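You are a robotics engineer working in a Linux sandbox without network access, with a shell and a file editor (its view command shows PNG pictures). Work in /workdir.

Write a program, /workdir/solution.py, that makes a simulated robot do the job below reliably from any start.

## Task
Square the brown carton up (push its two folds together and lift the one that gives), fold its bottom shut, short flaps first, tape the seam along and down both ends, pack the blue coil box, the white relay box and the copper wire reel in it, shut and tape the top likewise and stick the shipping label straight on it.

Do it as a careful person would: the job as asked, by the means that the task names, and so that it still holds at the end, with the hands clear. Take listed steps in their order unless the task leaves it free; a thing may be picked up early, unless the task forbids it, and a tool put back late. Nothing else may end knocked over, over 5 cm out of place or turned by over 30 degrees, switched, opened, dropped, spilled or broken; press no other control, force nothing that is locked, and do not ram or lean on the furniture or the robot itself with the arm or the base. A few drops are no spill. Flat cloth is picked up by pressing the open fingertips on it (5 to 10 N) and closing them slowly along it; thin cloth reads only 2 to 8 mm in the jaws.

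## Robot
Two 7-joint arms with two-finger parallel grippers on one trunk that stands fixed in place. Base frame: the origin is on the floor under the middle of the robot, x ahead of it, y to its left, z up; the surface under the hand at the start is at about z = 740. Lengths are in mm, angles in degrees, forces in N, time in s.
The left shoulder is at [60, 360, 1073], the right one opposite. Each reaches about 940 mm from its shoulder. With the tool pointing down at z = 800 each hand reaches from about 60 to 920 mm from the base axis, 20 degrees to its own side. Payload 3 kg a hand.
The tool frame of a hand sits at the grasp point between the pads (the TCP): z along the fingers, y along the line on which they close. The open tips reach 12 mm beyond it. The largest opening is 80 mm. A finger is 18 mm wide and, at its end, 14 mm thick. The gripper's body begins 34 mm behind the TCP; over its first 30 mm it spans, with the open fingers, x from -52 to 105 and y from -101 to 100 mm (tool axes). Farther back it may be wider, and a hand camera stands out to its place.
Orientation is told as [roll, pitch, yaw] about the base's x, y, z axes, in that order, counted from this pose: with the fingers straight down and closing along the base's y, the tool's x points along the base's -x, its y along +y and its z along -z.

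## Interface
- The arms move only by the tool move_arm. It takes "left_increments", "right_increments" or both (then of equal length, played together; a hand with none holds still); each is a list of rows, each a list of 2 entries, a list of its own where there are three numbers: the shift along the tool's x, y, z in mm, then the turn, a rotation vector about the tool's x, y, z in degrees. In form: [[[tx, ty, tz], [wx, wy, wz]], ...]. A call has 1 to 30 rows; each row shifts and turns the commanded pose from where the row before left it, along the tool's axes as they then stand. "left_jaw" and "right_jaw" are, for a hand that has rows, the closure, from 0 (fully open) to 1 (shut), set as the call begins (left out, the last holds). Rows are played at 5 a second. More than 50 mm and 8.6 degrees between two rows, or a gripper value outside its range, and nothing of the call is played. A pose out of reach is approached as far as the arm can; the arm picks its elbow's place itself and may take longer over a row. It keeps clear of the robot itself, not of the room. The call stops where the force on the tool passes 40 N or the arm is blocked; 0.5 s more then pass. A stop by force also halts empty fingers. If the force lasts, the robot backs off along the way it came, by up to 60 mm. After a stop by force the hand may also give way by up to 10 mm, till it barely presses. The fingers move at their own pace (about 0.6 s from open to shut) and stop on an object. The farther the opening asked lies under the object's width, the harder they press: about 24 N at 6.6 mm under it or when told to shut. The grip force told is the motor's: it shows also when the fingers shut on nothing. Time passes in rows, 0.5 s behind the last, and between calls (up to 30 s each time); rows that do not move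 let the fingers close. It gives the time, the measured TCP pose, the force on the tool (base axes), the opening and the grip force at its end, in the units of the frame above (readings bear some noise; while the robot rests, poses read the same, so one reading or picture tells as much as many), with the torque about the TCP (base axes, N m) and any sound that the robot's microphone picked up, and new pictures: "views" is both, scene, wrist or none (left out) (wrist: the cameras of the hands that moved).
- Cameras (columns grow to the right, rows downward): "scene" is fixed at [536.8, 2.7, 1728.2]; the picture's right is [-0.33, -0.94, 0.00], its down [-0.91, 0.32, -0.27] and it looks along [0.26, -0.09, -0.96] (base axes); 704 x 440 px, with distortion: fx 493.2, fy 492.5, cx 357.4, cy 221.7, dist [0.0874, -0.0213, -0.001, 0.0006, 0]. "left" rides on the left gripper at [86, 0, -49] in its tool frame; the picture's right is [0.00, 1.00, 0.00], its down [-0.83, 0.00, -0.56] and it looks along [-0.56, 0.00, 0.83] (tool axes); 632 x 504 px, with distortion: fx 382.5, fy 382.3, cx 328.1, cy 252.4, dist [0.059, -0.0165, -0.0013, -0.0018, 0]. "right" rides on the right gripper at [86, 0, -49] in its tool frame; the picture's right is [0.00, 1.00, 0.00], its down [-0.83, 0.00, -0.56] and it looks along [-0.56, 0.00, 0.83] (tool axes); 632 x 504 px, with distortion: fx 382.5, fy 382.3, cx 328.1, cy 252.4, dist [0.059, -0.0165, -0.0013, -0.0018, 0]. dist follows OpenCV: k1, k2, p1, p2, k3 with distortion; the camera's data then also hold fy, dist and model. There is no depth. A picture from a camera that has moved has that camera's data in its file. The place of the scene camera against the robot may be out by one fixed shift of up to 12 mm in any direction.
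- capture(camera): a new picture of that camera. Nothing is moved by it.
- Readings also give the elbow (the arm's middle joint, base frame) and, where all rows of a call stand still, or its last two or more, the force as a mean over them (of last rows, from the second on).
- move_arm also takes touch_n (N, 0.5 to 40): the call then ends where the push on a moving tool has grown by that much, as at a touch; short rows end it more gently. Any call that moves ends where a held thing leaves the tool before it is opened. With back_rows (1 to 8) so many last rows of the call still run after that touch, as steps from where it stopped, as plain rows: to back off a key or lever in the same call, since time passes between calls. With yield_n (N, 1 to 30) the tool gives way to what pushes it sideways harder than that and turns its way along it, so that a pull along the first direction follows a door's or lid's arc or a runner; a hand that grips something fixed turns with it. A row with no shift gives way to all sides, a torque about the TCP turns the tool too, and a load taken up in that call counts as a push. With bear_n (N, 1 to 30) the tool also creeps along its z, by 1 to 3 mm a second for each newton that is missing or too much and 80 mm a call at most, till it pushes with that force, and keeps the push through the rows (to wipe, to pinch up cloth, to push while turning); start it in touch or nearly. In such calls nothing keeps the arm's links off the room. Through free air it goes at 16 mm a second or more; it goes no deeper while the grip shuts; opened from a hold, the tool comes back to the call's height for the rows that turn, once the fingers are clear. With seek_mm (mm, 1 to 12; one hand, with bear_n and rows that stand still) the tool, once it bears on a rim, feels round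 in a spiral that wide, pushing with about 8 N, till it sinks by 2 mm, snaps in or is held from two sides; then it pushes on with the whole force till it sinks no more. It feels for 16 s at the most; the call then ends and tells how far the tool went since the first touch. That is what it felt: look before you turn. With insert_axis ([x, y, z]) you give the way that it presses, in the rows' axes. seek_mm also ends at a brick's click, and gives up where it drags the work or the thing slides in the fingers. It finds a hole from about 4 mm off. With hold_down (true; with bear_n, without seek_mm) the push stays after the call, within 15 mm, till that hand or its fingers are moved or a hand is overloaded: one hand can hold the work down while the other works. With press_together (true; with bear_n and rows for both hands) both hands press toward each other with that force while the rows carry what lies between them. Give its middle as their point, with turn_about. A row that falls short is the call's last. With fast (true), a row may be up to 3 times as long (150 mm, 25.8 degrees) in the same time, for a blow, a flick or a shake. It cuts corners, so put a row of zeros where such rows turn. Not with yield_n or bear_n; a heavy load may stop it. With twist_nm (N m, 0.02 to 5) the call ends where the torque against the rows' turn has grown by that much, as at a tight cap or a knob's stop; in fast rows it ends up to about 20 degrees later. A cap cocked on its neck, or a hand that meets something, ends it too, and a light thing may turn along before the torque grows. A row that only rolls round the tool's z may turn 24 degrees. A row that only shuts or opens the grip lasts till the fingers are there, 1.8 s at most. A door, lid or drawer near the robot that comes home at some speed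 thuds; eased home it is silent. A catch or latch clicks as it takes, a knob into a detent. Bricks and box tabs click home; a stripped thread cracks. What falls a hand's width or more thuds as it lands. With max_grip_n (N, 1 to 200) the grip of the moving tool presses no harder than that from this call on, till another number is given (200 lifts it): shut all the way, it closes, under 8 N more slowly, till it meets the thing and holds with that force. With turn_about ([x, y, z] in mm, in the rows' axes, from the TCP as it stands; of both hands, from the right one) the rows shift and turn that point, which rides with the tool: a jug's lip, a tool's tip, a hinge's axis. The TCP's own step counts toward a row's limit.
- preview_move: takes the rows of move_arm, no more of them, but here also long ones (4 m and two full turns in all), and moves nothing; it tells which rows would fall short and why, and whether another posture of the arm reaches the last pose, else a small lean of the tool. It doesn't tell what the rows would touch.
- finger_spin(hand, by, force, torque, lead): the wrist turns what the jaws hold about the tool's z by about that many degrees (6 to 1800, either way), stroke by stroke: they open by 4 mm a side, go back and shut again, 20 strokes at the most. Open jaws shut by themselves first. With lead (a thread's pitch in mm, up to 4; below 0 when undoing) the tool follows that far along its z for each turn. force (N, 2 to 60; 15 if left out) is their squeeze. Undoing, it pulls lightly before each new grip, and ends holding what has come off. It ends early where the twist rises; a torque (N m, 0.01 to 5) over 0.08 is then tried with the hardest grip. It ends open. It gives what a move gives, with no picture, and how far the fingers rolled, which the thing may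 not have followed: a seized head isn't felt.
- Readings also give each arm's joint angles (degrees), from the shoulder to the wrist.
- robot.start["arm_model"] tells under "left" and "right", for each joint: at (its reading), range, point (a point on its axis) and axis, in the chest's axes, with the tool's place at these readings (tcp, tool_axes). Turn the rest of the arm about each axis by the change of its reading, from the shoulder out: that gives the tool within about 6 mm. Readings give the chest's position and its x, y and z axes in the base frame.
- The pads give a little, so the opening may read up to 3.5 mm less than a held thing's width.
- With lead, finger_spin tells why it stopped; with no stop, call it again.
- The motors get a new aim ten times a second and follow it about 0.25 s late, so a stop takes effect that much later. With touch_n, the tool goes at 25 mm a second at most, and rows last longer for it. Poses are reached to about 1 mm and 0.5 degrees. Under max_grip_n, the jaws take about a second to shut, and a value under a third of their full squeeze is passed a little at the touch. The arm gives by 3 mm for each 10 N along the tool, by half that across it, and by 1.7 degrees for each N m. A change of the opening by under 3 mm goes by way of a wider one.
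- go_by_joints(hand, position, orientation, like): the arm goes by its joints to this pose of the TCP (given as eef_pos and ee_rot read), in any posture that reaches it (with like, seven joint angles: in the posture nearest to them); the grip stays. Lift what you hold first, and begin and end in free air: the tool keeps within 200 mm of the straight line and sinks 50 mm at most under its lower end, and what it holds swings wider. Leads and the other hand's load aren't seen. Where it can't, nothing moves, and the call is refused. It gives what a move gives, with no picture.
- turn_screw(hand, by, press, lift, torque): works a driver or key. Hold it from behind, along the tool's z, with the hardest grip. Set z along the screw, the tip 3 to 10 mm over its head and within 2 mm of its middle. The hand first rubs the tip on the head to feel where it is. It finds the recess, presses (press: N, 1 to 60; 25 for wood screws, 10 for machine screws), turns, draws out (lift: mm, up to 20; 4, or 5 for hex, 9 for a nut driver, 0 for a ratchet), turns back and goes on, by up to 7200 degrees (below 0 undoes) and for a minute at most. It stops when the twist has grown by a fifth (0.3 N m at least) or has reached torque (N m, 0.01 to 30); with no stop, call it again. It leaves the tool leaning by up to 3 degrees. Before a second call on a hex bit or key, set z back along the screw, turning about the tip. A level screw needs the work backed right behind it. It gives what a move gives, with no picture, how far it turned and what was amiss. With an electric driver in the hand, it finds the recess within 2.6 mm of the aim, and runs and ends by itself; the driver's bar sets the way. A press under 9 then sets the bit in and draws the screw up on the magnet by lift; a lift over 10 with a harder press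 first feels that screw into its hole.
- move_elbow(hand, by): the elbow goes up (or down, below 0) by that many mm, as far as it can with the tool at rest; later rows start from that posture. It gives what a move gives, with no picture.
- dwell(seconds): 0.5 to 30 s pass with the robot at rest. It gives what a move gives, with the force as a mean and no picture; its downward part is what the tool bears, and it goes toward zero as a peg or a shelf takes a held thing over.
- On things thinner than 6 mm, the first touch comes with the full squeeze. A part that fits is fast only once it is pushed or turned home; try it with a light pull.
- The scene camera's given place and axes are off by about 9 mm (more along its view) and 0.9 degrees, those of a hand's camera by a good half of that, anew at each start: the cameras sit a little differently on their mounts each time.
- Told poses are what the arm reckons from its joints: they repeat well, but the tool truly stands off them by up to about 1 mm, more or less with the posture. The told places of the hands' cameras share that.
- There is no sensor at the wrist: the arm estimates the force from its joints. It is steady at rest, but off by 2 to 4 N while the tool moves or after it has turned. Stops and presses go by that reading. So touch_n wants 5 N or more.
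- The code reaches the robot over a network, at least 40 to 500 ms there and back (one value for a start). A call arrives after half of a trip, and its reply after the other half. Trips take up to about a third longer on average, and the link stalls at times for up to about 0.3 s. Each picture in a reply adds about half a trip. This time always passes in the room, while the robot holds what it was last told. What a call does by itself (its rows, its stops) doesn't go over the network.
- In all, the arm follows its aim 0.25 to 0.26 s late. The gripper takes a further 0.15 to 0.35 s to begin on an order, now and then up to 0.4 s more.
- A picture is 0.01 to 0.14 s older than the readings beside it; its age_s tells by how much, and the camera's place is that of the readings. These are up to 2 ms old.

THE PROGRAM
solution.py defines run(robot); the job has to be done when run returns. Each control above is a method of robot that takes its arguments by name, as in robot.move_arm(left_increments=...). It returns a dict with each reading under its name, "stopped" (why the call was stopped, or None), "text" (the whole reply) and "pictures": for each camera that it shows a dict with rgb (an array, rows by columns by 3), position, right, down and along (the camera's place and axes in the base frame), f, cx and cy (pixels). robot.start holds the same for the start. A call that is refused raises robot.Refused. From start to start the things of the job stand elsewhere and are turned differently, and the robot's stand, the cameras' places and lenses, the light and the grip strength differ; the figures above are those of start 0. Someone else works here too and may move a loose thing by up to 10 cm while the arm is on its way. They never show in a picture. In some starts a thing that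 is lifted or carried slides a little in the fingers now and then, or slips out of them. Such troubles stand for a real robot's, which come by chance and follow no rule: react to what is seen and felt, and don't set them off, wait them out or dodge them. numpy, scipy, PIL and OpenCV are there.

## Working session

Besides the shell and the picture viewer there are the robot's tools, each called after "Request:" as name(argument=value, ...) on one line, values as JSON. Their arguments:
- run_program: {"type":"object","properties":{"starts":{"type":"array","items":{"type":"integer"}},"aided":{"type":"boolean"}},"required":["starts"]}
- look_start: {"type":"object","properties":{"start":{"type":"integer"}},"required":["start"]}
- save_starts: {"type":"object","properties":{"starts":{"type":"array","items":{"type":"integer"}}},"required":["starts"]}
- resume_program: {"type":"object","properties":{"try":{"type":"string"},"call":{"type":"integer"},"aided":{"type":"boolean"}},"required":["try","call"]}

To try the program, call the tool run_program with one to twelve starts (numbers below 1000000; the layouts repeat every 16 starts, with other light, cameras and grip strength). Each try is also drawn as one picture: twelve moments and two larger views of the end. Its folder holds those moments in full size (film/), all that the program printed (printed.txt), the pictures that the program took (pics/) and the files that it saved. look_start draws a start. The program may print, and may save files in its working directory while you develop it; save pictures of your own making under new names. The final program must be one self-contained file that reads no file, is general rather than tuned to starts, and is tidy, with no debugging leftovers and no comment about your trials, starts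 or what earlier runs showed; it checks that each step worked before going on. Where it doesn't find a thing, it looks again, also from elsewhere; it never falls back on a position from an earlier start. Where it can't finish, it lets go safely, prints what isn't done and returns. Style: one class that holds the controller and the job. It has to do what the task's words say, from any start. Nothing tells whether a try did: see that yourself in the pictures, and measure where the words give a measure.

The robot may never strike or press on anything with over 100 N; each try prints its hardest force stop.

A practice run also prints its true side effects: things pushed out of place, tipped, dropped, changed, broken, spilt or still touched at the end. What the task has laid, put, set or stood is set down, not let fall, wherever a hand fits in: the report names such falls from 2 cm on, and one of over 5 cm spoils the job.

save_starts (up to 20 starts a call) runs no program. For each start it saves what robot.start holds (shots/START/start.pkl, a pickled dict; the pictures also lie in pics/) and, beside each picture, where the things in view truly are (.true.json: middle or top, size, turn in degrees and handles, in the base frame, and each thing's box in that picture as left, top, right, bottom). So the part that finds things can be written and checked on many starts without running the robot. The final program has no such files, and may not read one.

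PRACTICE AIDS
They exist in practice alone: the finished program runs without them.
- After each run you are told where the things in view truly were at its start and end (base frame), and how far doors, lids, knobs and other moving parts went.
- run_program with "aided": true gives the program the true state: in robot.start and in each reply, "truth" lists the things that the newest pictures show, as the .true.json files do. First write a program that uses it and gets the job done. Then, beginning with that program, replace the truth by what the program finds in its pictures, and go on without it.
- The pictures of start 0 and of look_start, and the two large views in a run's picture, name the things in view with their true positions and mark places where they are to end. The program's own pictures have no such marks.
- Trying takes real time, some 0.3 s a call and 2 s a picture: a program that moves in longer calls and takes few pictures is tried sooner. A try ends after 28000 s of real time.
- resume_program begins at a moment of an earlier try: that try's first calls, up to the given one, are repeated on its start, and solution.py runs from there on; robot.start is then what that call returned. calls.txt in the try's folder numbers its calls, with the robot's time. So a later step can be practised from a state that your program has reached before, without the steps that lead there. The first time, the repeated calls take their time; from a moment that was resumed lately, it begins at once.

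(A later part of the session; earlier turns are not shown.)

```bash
            self.readings = reply
            self.pictures = {}
        self.heard += str(reply.get("heard") or "")
        for camera, shot in (reply.get("pictures") or {}).items():
            self.pictures[camera] = self.develop(camera, shot)
        return reply

    def move(self, left=None, right=None, step=40, degrees=8, rest=0, jaws=None, views=None,
             touch=None):
        """Lead the hands through poses in step with each other; True if a touch ended it."""
        paths = {hand: [path] if isinstance(path, tuple) else list(path)
                 for hand, path in (("left", left), ("right", right)) if path is not None}
        length = max(map(len, paths.values()))
        paths = {hand: [self.aim[hand], *path, *path[-1:] * (length - len(path))]
                 for hand, path in paths.items()}
        rows = {hand: [] for hand in paths}
        for leg in range(length):
            shifts = {hand: path[leg + 1][0] - path[leg][0] for hand, path in paths.items()}
            turns = {hand: Rotation.from_matrix(path[leg][1].T @ path[leg + 1][1]).as_rotvec(True)
                     for hand, path in paths.items()}
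            count = int(np.ceil(max(max(np.linalg.norm(shifts[hand]) / step,
                                        np.linalg.norm(turns[hand]) / degrees) for hand in paths)
                                - 1e-6))
            for hand, k in product(paths, range(count)):
                turned = Rotation.from_rotvec(turns[hand] * k / count, degrees=True).as_matrix()
                shift = (paths[hand][leg][1] @ turned).T @ shifts[hand] / count
                rows[hand].append([shift.tolist(), (turns[hand] / count).tolist()])
        total = max(1, max(map(len, rows.values())) + rest)
        options = {hand + "_jaw": 1 - opening / 80 for hand, opening in (jaws or {}).items()}
        if touch:
            options["touch_n"] = touch
        self.heard = ""
        for first in range(0, total, 30):
            if views and first + 30 >= total:
                options["views"] = views
            for hand in rows:
                padded = rows[hand] + [[[0, 0, 0], [0, 0, 0]]] * (total - len(rows[hand]))
                options[hand + "_increments"] = padded[first:first + 30]
            reply = self.call("move_arm", **options)
            trouble = reply["stopped"] or next((k for k in reply if "out of reach" in k), None)
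            if trouble:
                self.aim.update({hand: self.pose(hand) for hand in paths})
                if touch and "touch" in trouble:
                    return True
                raise RuntimeError(trouble)
        self.aim.update({hand: path[-1] for hand, path in paths.items()})
        return False

    def travel(self, left=None, right=None, **options):
        """Move through free air, turning each wrist the way it can, and take up any drift."""
        paths = {}
        for hand, path in (("left", left), ("right", right)):
            if path is None:
                continue
            paths[hand] = [path] if isinstance(path, tuple) else list(path)
            start, end = self.aim[hand], paths[hand][0]
            rolls = wrist_roll(hand, start), wrist_roll(hand, end)
            if abs(rolls[1] - rolls[0]) > 120:
                middle = (start[0] + end[0]) / 2
                heading = azimuth(middle - shoulder(hand)) + np.mean(rolls)
                paths[hand].insert(0, (middle, leaning(-axes(heading)[0], 0)))
        self.move(**paths, rest=1, **options)
        for hand in paths:
            if hand not in self.held and np.linalg.norm(self.pose(hand)[0] - self.aim[hand][0]) > 2.5:
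                self.aim[hand] = self.pose(hand)

    def grip(self, hand, opening):
        """Set the jaws, wait for them, and return the opening that they reach."""
        self.move(**{hand: self.aim[hand]}, rest=4, jaws={hand: opening})
        return self.opening(hand)

    def rise(self, *hands, height=960):
        """Lift the hands straight up, and inward only as far as their reach asks."""
        goals = {}
        for hand in hands:
            goal = shifted(self.aim[hand], Z * max(0, height - self.aim[hand][0][2]))
            while spare_reach(hand, goal) < 10:
                goal = shifted(goal, 5 * unit(shoulder(hand) - goal[0]))
            goals[hand] = goal
        self.move(**goals)

    def park(self, *hands):
        """Take the hands out of the scene camera's view of the table."""
        self.travel(**{hand: (vec(370, 540 * HANDS[hand], 1030), TOOL_DOWN) for hand in hands},
                    views="scene")

    def lookout(self, hand):
        """The pose from which a hand's camera sees the whole carton from its own side."""
        return looking(vec(575, -120 + 290 * HANDS[hand], 1130), on_table(WORK, 100))

    def unwind(self, hand):
        """Bring the arm, in free air, to a plain posture with its elbow up."""
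        position, rotation = self.aim[hand]
        angles = Rotation.from_matrix(rotation @ TOOL_DOWN).as_euler("xyz", degrees=True)
        like = [azimuth(position - shoulder(hand)), 10, 0, 110, 0, 60, -wrist_roll(hand, self.aim[hand])]
        self.call("go_by_joints", hand=hand, position=position.tolist(),
                  orientation=angles.tolist(), like=[float(angle) for angle in like])
        self.aim[hand] = self.pose(hand)

E
cat > src/3_vision.py <<'E'
    # ------------------------------------------------------------ pictures

    def develop(self, camera, shot):
        """An undistorted picture as warmth, redness and brightness against the table's grey."""
        lens = np.array([[shot["f"], 0, shot["cx"]], [0, shot.get("fy", shot["f"]), shot["cy"]],
                         [0, 0, 1]])
        height, width = np.shape(shot["rgb"])[:2]
        maps = cv2.initUndistortRectifyMap(lens, vec(*shot.get("dist", [0] * 5)), None, lens,
                                           (width, height), cv2.CV_32FC1)
        rgb = cv2.remap(np.float32(shot["rgb"]), *maps, cv2.INTER_LINEAR)
        red, green, blue = cv2.split(np.log(cv2.GaussianBlur(rgb, (0, 0), 0.6) + 10))
        seen = np.uint8((maps[0] > 2) & (maps[0] < width - 3) & (maps[1] > 2) & (maps[1] < height - 3))
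        picture = SimpleNamespace(
            camera=camera, lens=lens, seen=seen, eye=vec(*shot["position"]),
            axes=np.array([shot["right"], shot["down"], shot["along"]], float),
            colours=cv2.merge([red - blue, red - green, green]))
        self.hide_robot(picture)
        if camera not in self.grey:
            bench = block((600, 900), (-450, 300), (TABLE,), 10)
            colours, visible = self.sample(picture, bench[None])
            colours = colours[visible & (abs(colours[..., 0] + 0.05) < 0.25)]
            self.grey[camera] = np.median(colours[colours[:, 2] > np.percentile(colours[:, 2], 25)], axis=0)
        picture.colours -= self.grey[camera]
        return picture

    def hide_robot(self, picture):
        """Mark what the robot's own hands and arms cover as unseen."""
        ball = np.array([unit(vec(*v)) for v in product((-1, 0, 1), repeat=3) if any(v)])
        for hand in HANDS:
            position, rotation = self.pose(hand)
            parts = [position + part @ rotation.T for part in hand_parts(self.opening(hand))]
            if hand == picture.camera:
                parts = parts[:4]
            else:
                joints = [position - 120 * rotation[:, 2], position - 220 * rotation[:, 2],
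                          vec(*self.readings[hand + "_elbow"])]
                parts += [np.vstack([a + radius * ball, b + radius * ball])
                          for a, b, radius in zip(joints, joints[1:], (60, 105))]
            for part in parts:
                pixels, depth = self.project(picture, part)
                if (depth > 15).sum() > 2:
                    hull = cv2.convexHull(np.int32(pixels[depth > 15]))
                    cv2.fillConvexPoly(picture.seen, hull, 0)
                    cv2.polylines(picture.seen, [hull], True, 0, 30 if hand == picture.camera else 10)

    def camera_pose(self, picture, mount=None):
        """The camera's place and axes, with the error of its mount taken out."""
        mount = self.mounts[picture.camera] if mount is None else mount
        return (picture.eye + mount[:3] @ picture.axes,
                cv2.Rodrigues(np.radians(mount[3:]))[0] @ picture.axes)

    def project(self, picture, points, mount=None):
        eye, view = self.camera_pose(picture, mount)
        rays = (points - eye) @ (picture.lens @ view).T
        return rays[..., :2] / np.maximum(rays[..., 2:], 1), rays[..., 2]

    def sample(self, picture, points, blur=0.0):
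        """The colours at a grid of points, and whether each of them is in sight."""
        pixels = np.float32(self.project(picture, points)[0])
        colours = cv2.GaussianBlur(picture.colours, (0, 0), blur) if blur > 0.6 else picture.colours
        return (cv2.remap(colours, pixels, None, cv2.INTER_LINEAR),
                cv2.remap(picture.seen, pixels, None, cv2.INTER_NEAREST) > 0)

    def top_view(self, picture, middle, half, cell):
        """The picture on a level grid round a point: its tones, and which cells are seen."""
        rows, columns = np.mgrid[-half[0]:half[0] + 1, -half[1]:half[1] + 1]
        scale = picture.lens[0, 0] / np.linalg.norm(middle - picture.eye)
        colours, seen = self.sample(picture, middle + cell * np.dstack([rows, columns, 0 * rows]),
                                    0.45 * cell * scale)
        warmth, redness, brightness = cv2.split(colours)

        def kernel(size):
            return cv2.getStructuringElement(cv2.MORPH_ELLIPSE, (int(size / cell) | 1,) * 2)

        blank = cv2.morphologyEx(brightness, cv2.MORPH_CLOSE, kernel(16))
        raised = blank - cv2.morphologyEx(blank, cv2.MORPH_OPEN, kernel(56))
        plain = ramp(abs(warmth), 0.4, 0.2)
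        dark = plain * ramp(brightness, -0.3, -0.55)
        light = plain * ramp(blank, -0.45, -0.2)
        tones = {"card": ramp(warmth, 0.15, 0.4), "red": ramp(redness, 0.55, 0.8),
                 "blue": ramp(warmth, -0.2, -0.5), "dark": dark, "light": light,
                 "white": light * ramp(raised, 0.02, 0.12), "any": np.ones_like(dark),
                 "table": plain * ramp(blank, -0.7, -0.45) * ramp(raised, 0.2, 0.06),
                 "print": plain * ramp(cv2.blur(blank - brightness, (5, 5)), 0.03, 0.12)}
        tones.update({"not " + name: 1 - tone for name, tone in tones.items()})
        return tones, np.float32(seen)

    def search(self, zones, margin, middle, span, yaws, pictures, cell=2.0):
        """The place near the middle where a painted shape best fits the pictures, and its score.

        `zones(place)` gives the shape as a list of (tone, convex parts).
        """
        corners = np.vstack([part for _, parts in zones(vec(*middle, 0)) for part in parts])
        level = vec(*middle, np.median(corners[:, 2]))
        radius = int((np.linalg.norm(corners - level, axis=1).max() * 1.15 + 14) / cell)
        shifts = np.int32(np.broadcast_to(span, 2) / cell)
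        views = [self.top_view(picture, level, shifts + radius, cell) for picture in pictures]
        best = (-1.0, None)
        for yaw in yaws:
            shape = zones(vec(*middle, yaw))
            names = [margin] + [tone for tone, _ in shape]
            match, sight = np.zeros((2, len(names), *(2 * shifts + 1)), np.float32)
            for picture, (tones, seen) in zip(pictures, views):
                eye = self.camera_pose(picture)[0]
                canvas = np.zeros((2 * radius + 1,) * 2, np.uint8)
                for index, (_, parts) in enumerate(shape, 2):
                    for part in parts:
                        flat = eye + (part - eye) * (eye[2] - level[2]) / (eye[2] - part[:, 2:])
                        hull = np.int32(((flat - level)[:, 1::-1] / cell + radius) * 16)
                        cv2.fillConvexPoly(canvas, cv2.convexHull(hull), index, shift=4)
                distance = cv2.distanceTransform(np.uint8(canvas == 0), cv2.DIST_L2, 3)
                canvas[(distance > 0) & (distance * cell < 14)] = 1
                for index, name in enumerate(names):
                    zone = np.float32(canvas == index + 1)
                    zone /= max(zone.sum(), 1)
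                    match[index] += cv2.matchTemplate(tones[name] * seen, zone, cv2.TM_CCORR)
                    sight[index] += cv2.matchTemplate(seen, zone, cv2.TM_CCORR)
            score = np.prod((match + 0.01) / (sight + 0.03), axis=0) * (sight.min(axis=0) > 0.45)
            peak = np.unravel_index(score.argmax(), score.shape)
            if score[peak] > best[0]:
                best = (float(score[peak]), vec(*(middle + (peak - shifts) * cell), yaw))
        return best

    def edges(self, picture, parts, feature, leeway):
        """Where the picture shows the outline of these convex parts, within a leeway in mm.

        Returns the number of outline points in sight and, for those found, how they mix
        two of the parts' corners, their pixels and their normals.
        """
        corners = np.vstack(list(parts))
        pixels, depth = self.project(picture, corners)
        if depth.min() < 15:
            return 0, None
        outline, pairs, first = np.zeros_like(picture.seen), [], 0
        for part in parts:
            own = np.float32(pixels[first:first + len(part)])
            hull = cv2.convexHull(own, returnPoints=False)[:, 0]
            cv2.fillConvexPoly(outline, np.int32(own[hull] * 16), 1, shift=4)
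            pairs += zip(hull + first, np.roll(hull, -1) + first)
            first += len(part)
        pairs = np.array(pairs)
        sides = pixels[pairs[:, 1]] - pixels[pairs[:, 0]]
        lengths = np.linalg.norm(sides, axis=1)
        counts = np.clip(lengths / 6 + 0.8, 0, 80).astype(int)
        if not counts.any():
            return 0, None
        share = np.concatenate([(np.arange(n) + 0.5) / n for n in counts if n])[:, None]
        pairs, along = np.repeat(pairs, counts, 0), np.repeat(sides / (lengths[:, None] + 1e-9), counts, 0)
        normals = along[:, ::-1] * (1, -1)
        spots, depth = self.project(picture, corners[pairs[:, 0]] * (1 - share) + corners[pairs[:, 1]] * share)
        width = max(2.0, leeway * picture.lens[0, 0] / np.median(depth))
        offsets = np.arange(-int(width) - 3, int(width) + 3.1, 0.5)
        lines = np.float32(spots[:, None] + normals[:, None] * offsets[:, None])
        beyond = cv2.remap(outline, lines, None, cv2.INTER_NEAREST)[:, (offsets > 2) & (offsets < 6)]
        usable = cv2.remap(picture.seen, lines, None, cv2.INTER_NEAREST).all(axis=1) & ~beyond.any(axis=1)
        weights, low, high, least = FEATURES[feature]
        profile = sum(cv2.remap(picture.colours, np.float32(lines + k * along[:, None]), None,
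                                cv2.INTER_LINEAR) for k in (-1.5, 0, 1.5)) @ vec(*weights) / 3
        profile = cv2.GaussianBlur(np.clip(profile, low, high), (7, 1), 1.5)
        fall, offsets = profile[:, :-6] - profile[:, 6:], offsets[3:-3]
        peak = (fall * np.exp(-0.5 * (offsets / width) ** 2))[:, 3:-3].argmax(axis=1) + 3
        window = peak[:, None] + np.arange(-3, 4)
        near = np.take_along_axis(fall, window, axis=1)
        found = usable & (near[:, 3] > least)
        near = np.maximum(near - near[:, 3:4] / 2, 0) + 1e-9
        spots = spots + normals * ((near * offsets[window]).sum(axis=1) / near.sum(axis=1))[:, None]
        return usable.sum(), (pairs[found], share[found], spots[found], normals[found])

    def misfit(self, picture, parts, found, mount=None):
        """How many pixels the parts' outline lies off the edges found."""
        pairs, share, spots, normals = found
        corners = np.vstack(list(parts))
        points = corners[pairs[:, 0]] * (1 - share) + corners[pairs[:, 1]] * share
        return ((self.project(picture, points, mount)[0] - spots) * normals).sum(axis=1)

    def refine(self, model, feature, guess, spread, pictures, leeways=(6, 3)):
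        """Fit a model's outline to the pictures.

        Returns its parameters, the share of its outline that fits, and the edges found.
        """
        state, share, finds = guess, 0.0, []
        for leeway in leeways:
            looks = [(picture, *self.edges(picture, model(state), feature, leeway)) for picture in pictures]
            finds = [(picture, found) for picture, _, found in looks if found and len(found[0])]
            if not finds:
                return guess, 0.0, []

            def residuals(state):
                parts = model(state)
                return np.concatenate([self.misfit(picture, parts, found) for picture, found in finds])

            state = solve(residuals, state, guess, spread, 0.5 + leeway / 5)
            share = (abs(residuals(state)) < 2.5).sum() / (sum(count for _, count, _ in looks) + 5)
        return state, share, finds

    # ------------------------------------------------------------ finding things

    def spot(self, name, pictures, near=None, span=125):
        """A thing's place and the edges that show it, near a place or anywhere; else None."""
        thing = THINGS[name]

        def zones(place):
            return [(tone, [placed(area, place)]) for tone, area in thing.zones]

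        def model(place):
            return [placed(part, place) for part in thing.parts]

        yaws = np.arange(0, thing.period, 10)
        if near is None:
            score, place = self.search(zones, thing.round, vec(760, -120), (240, 660), yaws, pictures, 3.0)
        else:
            score, place = self.search(zones, thing.round, near[:2], span, yaws + near[2], pictures, 3.0)
        if score < 0.1:
            return None
        yaws = place[2] + (np.arange(-8, 9, 2) if thing.period > 1 else np.zeros(1))
        score, place = self.search(zones, thing.round, place[:2], 12, yaws, pictures, 1.5)
        spread = vec(10, 10, 6 if thing.period > 1 else 0.01)
        place, share, finds = self.refine(model, thing.feature, place, spread, pictures, (4, 2))
        if score < 0.2 or share < 0.4:
            return None
        place[2] = wrap(place[2], 0, thing.period)
        return SimpleNamespace(place=place, model=model, finds=finds, score=score, share=share)

    def spot_carton(self, pictures, guess, span=125, swing=20):
        """The carton's state near a guess, in its present stance, and the edges that show it."""
        stance = self.stance

        def model(state):
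            return carton_plates(state, stance)

        def zones(place):
            return [("card", model(vec(*place, *guess[3:])))]

        yaws = guess[2] + np.arange(-swing, swing + 1, 5)
        score, place = self.search(zones, "not card", guess[:2], span, yaws, pictures, 5.0)
        state = vec(*place, *guess[3:])
        if stance == "lying":
            state = self.scan(state, [3], range(2, 136, 7), pictures)
            spread = vec(15, 15, 5, 8, 0.1, 0.1, 0.1, 0.1)
        else:
            state = self.scan(state, (FAR, LEFT, NEAR, RIGHT), range(-75, 91, 15), pictures)
            spread = vec(15, 15, 5, 3, 10, 10, 10, 10)
        state, share, finds = self.refine(model, "card", state, spread, pictures, (14, 7, 4))
        return SimpleNamespace(place=state, model=model, finds=finds, score=score, share=share)

    def scan(self, state, indices, angles, pictures):
        """Set each of these angles of the carton so that it best covers the card in sight."""
        cards = [cv2.resize((ramp(picture.colours[..., 0], 0.15, 0.4) - 0.5) * picture.seen, None,
                            fx=1 / 3, fy=1 / 3, interpolation=cv2.INTER_AREA) for picture in pictures]

        def cover(index, angle):
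            trial = state.copy()
            trial[index] = angle
            plates, total = carton_plates(trial, self.stance), 0.0
            for picture, card in zip(pictures, cards):
                pixels, depth = self.project(picture, plates)
                if depth.min() > 15:
                    outline = np.zeros(card.shape, np.uint8)
                    for plate_pixels in np.int32((pixels - 1) / 3 * 16):
                        cv2.fillConvexPoly(outline, cv2.convexHull(plate_pixels), 1, shift=4)
                    total += card[outline > 0].sum() * (3 * depth.mean() / picture.lens[0, 0]) ** 2
            return total - 8 * abs(angle - state[index])

        state = state.copy()
        for index in indices:
            state[index] = max([state[index], *angles], key=lambda angle: cover(index, angle))
        return state

    def find_carton(self, **known):
        """Update the carton's state from the newest pictures, or from better ones if need be."""
        guess = self.carton.copy()
        for span, swing in ((125, 15), (250, 45)):
            sight = self.spot_carton(list(self.pictures.values()), guess, span, swing)
            if sight.share > 0.55:
                self.carton = sight.place
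                return self.carton
            for camera in ("scene", *HANDS):
                if camera not in self.pictures:
                    self.call("capture", camera=camera)
        raise RuntimeError(f"the carton isn't seen {self.stance}")

    def view_carton(self, jaws=None):
        """Look at the carton from both sides and from above, with both hands off it."""
        self.travel(self.lookout("left"), self.lookout("right"), jaws=jaws, views="both")
        return self.find_carton()

    def find(self, name):
        """Find a thing anywhere on the table: from above, then from several sides."""
        hands = [hand for hand in HANDS if hand not in self.held and self.aim[hand][0][2] > 950]
        self.park(*hands)
        sight = self.spot(name, [self.pictures["scene"]])
        for hand, y, heading in (("left", 200, 0), ("right", -480, 0), ("right", -200, 0),
                                 ("left", 320, -60), ("right", -560, 50)):
            if sight is None and hand in hands:
                self.travel(**{hand: (vec(560, y, 1060), leaning(-axes(heading)[0], 0))}, views="wrist")
                sight = self.spot(name, [self.pictures[hand]])
                self.park(hand)
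        if sight is None:
            raise RuntimeError(f"the {name} isn't seen")
        self.places[name] = sight.place

    def survey(self):
        """Find everything, and calibrate all cameras on what they see in common."""
        self.park(*HANDS)
        scene = self.pictures["scene"]
        flat = vec(720, -150, 0, 2, 0, 0, 0, 0)
        self.carton = self.spot_carton([scene], flat, 300, 45).place
        if self.spot_carton([scene], self.carton, 30, 5).share < 0.5:
            raise RuntimeError("the flat carton isn't seen")
        for name in THINGS:
            self.find(name)
        pictures = [scene]
        middle = np.clip(self.carton[1] - 75, -330, -130)
        for left, right in (((560, middle + 340, 0), (560, middle, 0)),
                            ((660, middle + 330, -75), (690, middle - 190, 75)),
                            ((560, middle + 480, -30), (620, middle + 100, -40))):
            self.travel(*[(vec(x, y, 1000), leaning(-axes(heading)[0], 0))
                          for x, y, heading in (left, right)], views="wrist")
            pictures += self.pictures.values()
        self.calibrate(pictures)
        self.map_table(scene)

    def calibrate(self, pictures):
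        """Solve for the errors of the camera mounts together with the places of all things."""
        for span in (45, 9):
            names, sights = ["carton", *THINGS], []
            for picture, (index, name) in product(pictures, enumerate(names)):
                sight = (self.spot(name, [picture], self.places[name], span) if index
                         else self.spot_carton([picture], self.carton, span, 0))
                if sight and sight.finds and sight.share > 0.5:
                    start = self.places[name] if index else self.carton
                    period = THINGS[name].period if index else 360
                    flip = wrap(start[2], sight.place[2], period) - start[2]
                    sights.append((picture, index, sight, vec(*start[:2], start[2] + flip, *start[3:])))
            cameras = list(self.mounts)

            def residuals(x):
                mounts, shifts = dict(zip(cameras, x[:18].reshape(3, 6))), x[18:].reshape(-1, 3)
                return np.concatenate([
                    self.misfit(picture, sight.model(start + np.pad(shifts[index], (0, len(start) - 3))),
                                sight.finds[0][1], mounts[picture.camera])
                    for picture, index, sight, start in sights])

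            spread = np.concatenate([[8, 8, 10, .6, .6, .6], [3, 3, 4, .35, .35, .35] * 2,
                                     *[[50, 50, 1e-3 if name == REEL else 10] for name in names]])
            x = np.concatenate([*self.mounts.values(), np.zeros(3 * len(names))])
            for noise in (20, 3, 0.8):
                x = solve(residuals, x, 0 * x, spread, noise)
            self.mounts = dict(zip(cameras, x[:18].reshape(3, 6)))
            self.carton[:3] += x[18:21]
            for name, shift in zip(THINGS, x[21:].reshape(-1, 3)):
                self.places[name] = self.places[name] + shift

    def map_table(self, scene):
        """Find the outline of the table, and whatever stands on it besides the job's things."""
        middle, half, cell = vec(760, -100, TABLE), np.array([80, 200]), 4.0
        rows, columns = np.mgrid[-half[0]:half[0] + 1, -half[1]:half[1] + 1]
        grid = middle + cell * np.dstack([rows, columns, 0 * rows])
        colours, seen = self.sample(scene, grid)
        known = np.zeros_like(scene.seen)
        for part in (*carton_plates(self.carton, "lying"),
                     *(placed(solid, self.places[name]) for name in THINGS for solid in THINGS[name].solids)):
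            cv2.fillConvexPoly(known, cv2.convexHull(np.int32(self.project(scene, part)[0])), 1)
        known = cv2.remap(known, np.float32(self.project(scene, grid)[0]), None, cv2.INTER_NEAREST)
        known = cv2.dilate(known, np.ones((7, 7))) > 0
        bare = seen & (abs(colours[..., 0]) < 0.2) & (colours[..., 2] > -0.42)
        top = cv2.morphologyEx(np.uint8(bare | known), cv2.MORPH_OPEN, np.ones((9, 9)))
        _, regions = cv2.connectedComponents(top)
        top = regions == np.bincount(regions[known & (top > 0)]).argmax()
        full_rows = np.flatnonzero((top & ~known).sum(axis=1) > 0.3 * (top & ~known).sum(axis=1).max())
        full_columns = np.flatnonzero(top[full_rows].mean(axis=0) > 0.35)
        inside = np.s_[full_rows[0]:full_rows[-1] + 1, full_columns[0]:full_columns[-1] + 1]
        self.table = grid[inside][0, 0, :2], grid[inside][-1, -1, :2]
        odd = seen & ~known & ((abs(colours[..., 0]) > 0.35) | (colours[..., 2] < -0.75))
        count, regions = cv2.connectedComponents(
            cv2.morphologyEx(np.uint8(odd[inside]), cv2.MORPH_OPEN, np.ones((3, 3))))
        self.clutter = [prism(grid[inside][regions == k] + 35 * Z) for k in range(1, count)]

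E
cat > src/9_tail.py <<'E'


def run(robot):
    CartonPacker(robot).run()
E
cat > vtest.py <<'E'
import sys,pickle,json,glob,time,numpy as np,cv2
from types import SimpleNamespace as NS
exec(''.join(open(f'/workdir/src/{n}.py').read() for n in('1_head','2_motion','3_vision')))
np.set_printoptions(precision=1,suppress=True,linewidth=200)
from layouts import T
TN={BLUE:BLUE,WHITE:WHITE,REEL:REEL,GUN:'red tape gun',LABEL:LABEL}
def true(d,n):
    t=d.get(TN[n])
    if not t: return None
    if n==GUN: return vec(*(vec(*t['handles'][0])+57*axes(t['yaw'])[0])[:2],t['yaw'])
    return vec(*t['centre'][:2],t['yaw']+90*(n==LABEL))
if __name__=='__main__':
  for s in map(int,sys.argv[1:]):
    st=pickle.load(open(f'shots/{s}/start.pkl','rb')); j=CartonPacker(NS(start=st)); t0=time.time()
    p=j.develop('scene',st['pictures']['scene']); d=T[s%16]; o=''
    c=j.spot_carton([p],vec(720,-150,0,2,0,0,0,0),300,45); tc=d.get('brown carton')
    o+='C %.2f %.2f %s'%(c.score,c.share,(c.place[:4]-(vec(*tc['centre'][:2],tc['yaw']+90,0) if tc else 0)).round().astype(int))
    for n in THINGS:
        r=j.spot(n,[p]); tr=true(d,n)
        if r is None: o+=f' |{n[:4]} -'; continue
        e=r.place-(tr if tr is not None else r.place); e[2]=wrap(e[2],0,THINGS[n].period)
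        o+=' |%s %.2f %.2f %s'%(n[:4],r.score,r.share,e.round().astype(int))
    print(s,o,'%.1fs'%(time.time()-t0))
E
python3 vtest.py $(seq 0 31)
```

```text
0 C 0.91 0.96 [-5 12  0  1] |blue 0.80 0.81 [-6 11  0] |whit 0.62 0.80 [-6 12  0] |copp 0.73 0.71 [-5 12  0] |tape - |ship 0.90 0.86 [-4 12  0] 2.4s
1 C 0.91 0.97 [-4  2  0  2] |blue 0.73 0.81 [-6  2  0] |whit - |copp 0.81 0.83 [-5  2  0] |tape - |ship 0.87 0.77 [-4  1  1] 2.2s
2 C 0.86 0.87 [ 716 -175    2    2] |blue 0.71 0.83 [-6 12  0] |whit 0.64 0.81 [-5 12 -1] |copp 0.78 0.83 [-6 11  0] |tape - |ship 0.88 0.86 [-5 11 -1] 2.0s
3 C 0.91 0.97 [-1  2 -1  4] |blue 0.77 0.83 [ 0  3 -1] |whit 0.68 0.83 [ 0  4 -1] |copp 0.55 0.55 [ 175 -189    0] |tape 0.78 0.92 [0 0 0] |ship 0.89 0.86 [3 3 0] 2.1s
4 C 0.92 0.97 [-18  23   1   1] |blue 0.65 0.83 [-21  23   1] |whit 0.67 0.81 [-20  23   1] |copp 0.65 0.64 [-22  23   0] |tape 0.83 0.91 [0 0 0] |ship 0.88 0.86 [-20  24   1] 2.1s
5 C 0.89 0.96 [ -4 -27  -2   6] |blue 0.77 0.80 [ -1 -23  -1] |whit 0.47 0.67 [  4 -22  -1] |copp 0.86 0.83 [  0 -24   0] |tape - |ship 0.90 0.84 [  1 -26  -1] 1.8s
6 C 0.90 0.97 [ 4  5 -1  2] |blue 0.69 0.72 [14  5 -1] |whit - |copp 0.57 0.52 [171  -2   0] |tape 0.71 0.88 [0 0 0] |ship 0.86 0.83 [10  3 -2] 1.9s
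7 C 0.88 0.97 [ 5 10  0  9] |blue 0.74 0.81 [ 3 11  0] |whit 0.64 0.80 [ 2 10  0] |copp 0.78 0.83 [ 3 14  0] |tape 0.80 0.91 [0 0 0] |ship 0.89 0.86 [ 5 14  1] 1.9s
8 C 0.84 0.97 [ 15 -11  -1  13] |blue 0.77 0.80 [17 -8  0] |whit 0.65 0.80 [18 -8  0] |copp 0.79 0.83 [18 -9  0] |tape 0.82 0.91 [0 0 0] |ship 0.89 0.85 [20 -7 -1] 1.9s
9 C 0.91 0.96 [ 7 -2  1  2] |blue 0.76 0.79 [ 5 -2  0] |whit 0.40 0.76 [ 189 -104  -73] |copp 0.85 0.67 [ 4 -3  0] |tape - |ship 0.91 0.84 [ 5 -1  1] 1.8s
10 C 0.87 0.95 [ 6 -8 -1  4] |blue 0.79 0.80 [ 8 -7  0] |whit 0.66 0.76 [11 -7 -1] |copp 0.80 0.83 [10 -8  0] |tape - |ship 0.89 0.84 [  9 -11  -1] 1.9s
11 C 0.81 0.95 [ 0 -3  0 13] |blue 0.67 0.69 [4 1 0] |whit - |copp 0.74 0.79 [5 5 0] |tape - |ship 0.89 0.83 [11 -1 -2] 2.1s
12 C 0.90 0.96 [1 6 1 1] |blue 0.74 0.78 [-2  5  1] |whit 0.56 0.80 [-3  7  1] |copp 0.66 0.83 [-7  7  0] |tape 0.86 0.89 [0 0 0] |ship 0.89 0.83 [-3 10  2] 2.0s
13 C 0.81 0.78 [16  2 -1  8] |blue 0.69 0.78 [20  5  0] |whit 0.68 0.80 [18 14 -1] |copp 0.86 0.83 [18 10  0] |tape 0.87 0.81 [0 0 0] |ship 0.88 0.84 [19 13  0] 2.4s
14 C 0.84 0.95 [26  6  0  8] |blue 0.70 0.80 [23  8  1] |whit 0.59 0.80 [20 11  0] |copp 0.82 0.83 [25 13  0] |tape 0.87 0.80 [0 0 0] |ship 0.88 0.84 [26 11  1] 2.1s
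15 C 0.81 0.97 [  7 -13   0  13] |blue 0.77 0.81 [ 7 -9  0] |whit 0.70 0.80 [  8 -11   0] |copp 0.54 0.55 [ 263 -123    0] |tape 0.78 0.85 [0 0 0] |ship 0.90 0.86 [10 -7  0] 2.1s
16 C 0.83 0.77 [26 18  0  2] |blue 0.79 0.83 [19 18  0] |whit 0.69 0.81 [27 19  0] |copp 0.56 0.55 [295  27   0] |tape 0.84 0.82 [19  7  0] |ship 0.89 0.74 [30 25 -1] 2.0s
17 C 0.80 0.96 [ 1  4  0 12] |blue 0.72 0.81 [-4  6  1] |whit 0.62 0.80 [-8  7  1] |copp 0.81 0.83 [-2  9  0] |tape 0.86 0.83 [11 -7  1] |ship 0.90 0.86 [-4 13  2] 2.0s
18 C 0.86 0.96 [ 733 -183    2    6] |blue 0.78 0.80 [8 5 1] |whit 0.68 0.80 [8 6 0] |copp 0.80 0.83 [8 6 0] |tape - |ship 0.90 0.85 [10  6  0] 1.8s
19 C 0.92 0.96 [-12   7   0   2] |blue 0.69 0.78 [-12   6   0] |whit 0.49 0.78 [-12   7  -1] |copp 0.57 0.55 [253 -90   0] |tape 0.82 0.91 [0 0 0] |ship 0.88 0.83 [-11   7   0] 2.0s
20 C 0.89 0.96 [-12   8   0   5] |blue 0.74 0.83 [-12   8   1] |whit 0.69 0.81 [-12   7   1] |copp 0.82 0.83 [-13   8   0] |tape 0.83 0.92 [0 0 0] |ship 0.90 0.86 [-11   8   0] 2.2s
21 C 0.88 0.96 [ 4  6  0 -3] |blue 0.70 0.78 [4 3 1] |whit 0.64 0.80 [ 5 -1  0] |copp 0.89 0.83 [3 1 0] |tape - |ship 0.90 0.83 [2 1 0] 2.5s
22 C 0.89 0.97 [-6 22  1 -2] |blue 0.74 0.78 [-9 19  1] |whit - |copp 0.89 0.83 [-8 18  0] |tape 0.81 0.89 [0 0 0] |ship 0.86 0.83 [-8 20  0] 2.4s
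23 C 0.86 0.92 [-6 22  1  0] |blue 0.60 0.74 [-10  22   0] |whit 0.33 0.59 [ 181 -767  -66] |copp 0.57 0.66 [184  -4   0] |tape 0.80 0.92 [0 0 0] |ship 0.81 0.80 [-9 25 -1] 2.3s
24 C 0.90 0.96 [-1 -6  0  7] |blue 0.75 0.80 [-2 -5  0] |whit 0.65 0.67 [-3 -4  0] |copp 0.81 0.83 [-2 -4  0] |tape - |ship 0.88 0.81 [-1 -3  1] 2.3s
25 C 0.91 0.97 [8 0 0 3] |blue 0.71 0.80 [ 9 -2 -1] |whit 0.59 0.80 [10 -3  0] |copp 0.84 0.83 [ 9 -3  0] |tape 0.83 0.90 [0 0 0] |ship 0.90 0.85 [ 9 -1  1] 2.1s
26 C 0.91 0.96 [ 9 22  1  2] |blue 0.77 0.78 [ 6 20  1] |whit 0.67 0.69 [ 4 21  1] |copp 0.78 0.83 [ 5 21  0] |tape 0.83 0.91 [15 25  1] |ship 0.89 0.83 [ 8 24  1] 2.2s
27 C 0.89 0.95 [ 1 -7  0  4] |blue 0.77 0.78 [ 1 -7  0] |whit 0.30 0.65 [  65 -153  -27] |copp 0.54 0.55 [ 267 -146    0] |tape - |ship 0.89 0.83 [ 3 -8 -1] 2.0s
28 C 0.87 0.96 [ 4 10  0 -2] |blue 0.48 0.78 [ 4 12  0] |whit 0.66 0.78 [ 4 12  0] |copp 0.81 0.52 [ 4 11  0] |tape - |ship 0.90 0.84 [ 5 15  0] 2.5s
29 C 0.90 0.97 [-15 -14   1   3] |blue 0.61 0.78 [-18 -11   0] |whit - |copp 0.80 0.76 [-17 -13   0] |tape 0.82 0.89 [0 0 0] |ship 0.88 0.85 [-16 -14   1] 2.5s
30 C 0.89 0.96 [ 37 -14  -1   5] |blue 0.70 0.83 [ 38 -15  -1] |whit 0.56 0.81 [ 40 -17   0] |copp 0.83 0.83 [ 39 -18   0] |tape 0.86 0.84 [0 0 0] |ship 0.88 0.86 [ 38 -15   0] 2.7s
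31 C 0.90 0.97 [-15 -13   1   2] |blue - |whit 0.62 0.83 [-16 -12   0] |copp 0.72 0.68 [ 323 -762    0] |tape - |ship 0.89 0.87 [-18 -12   0] 2.4s
```

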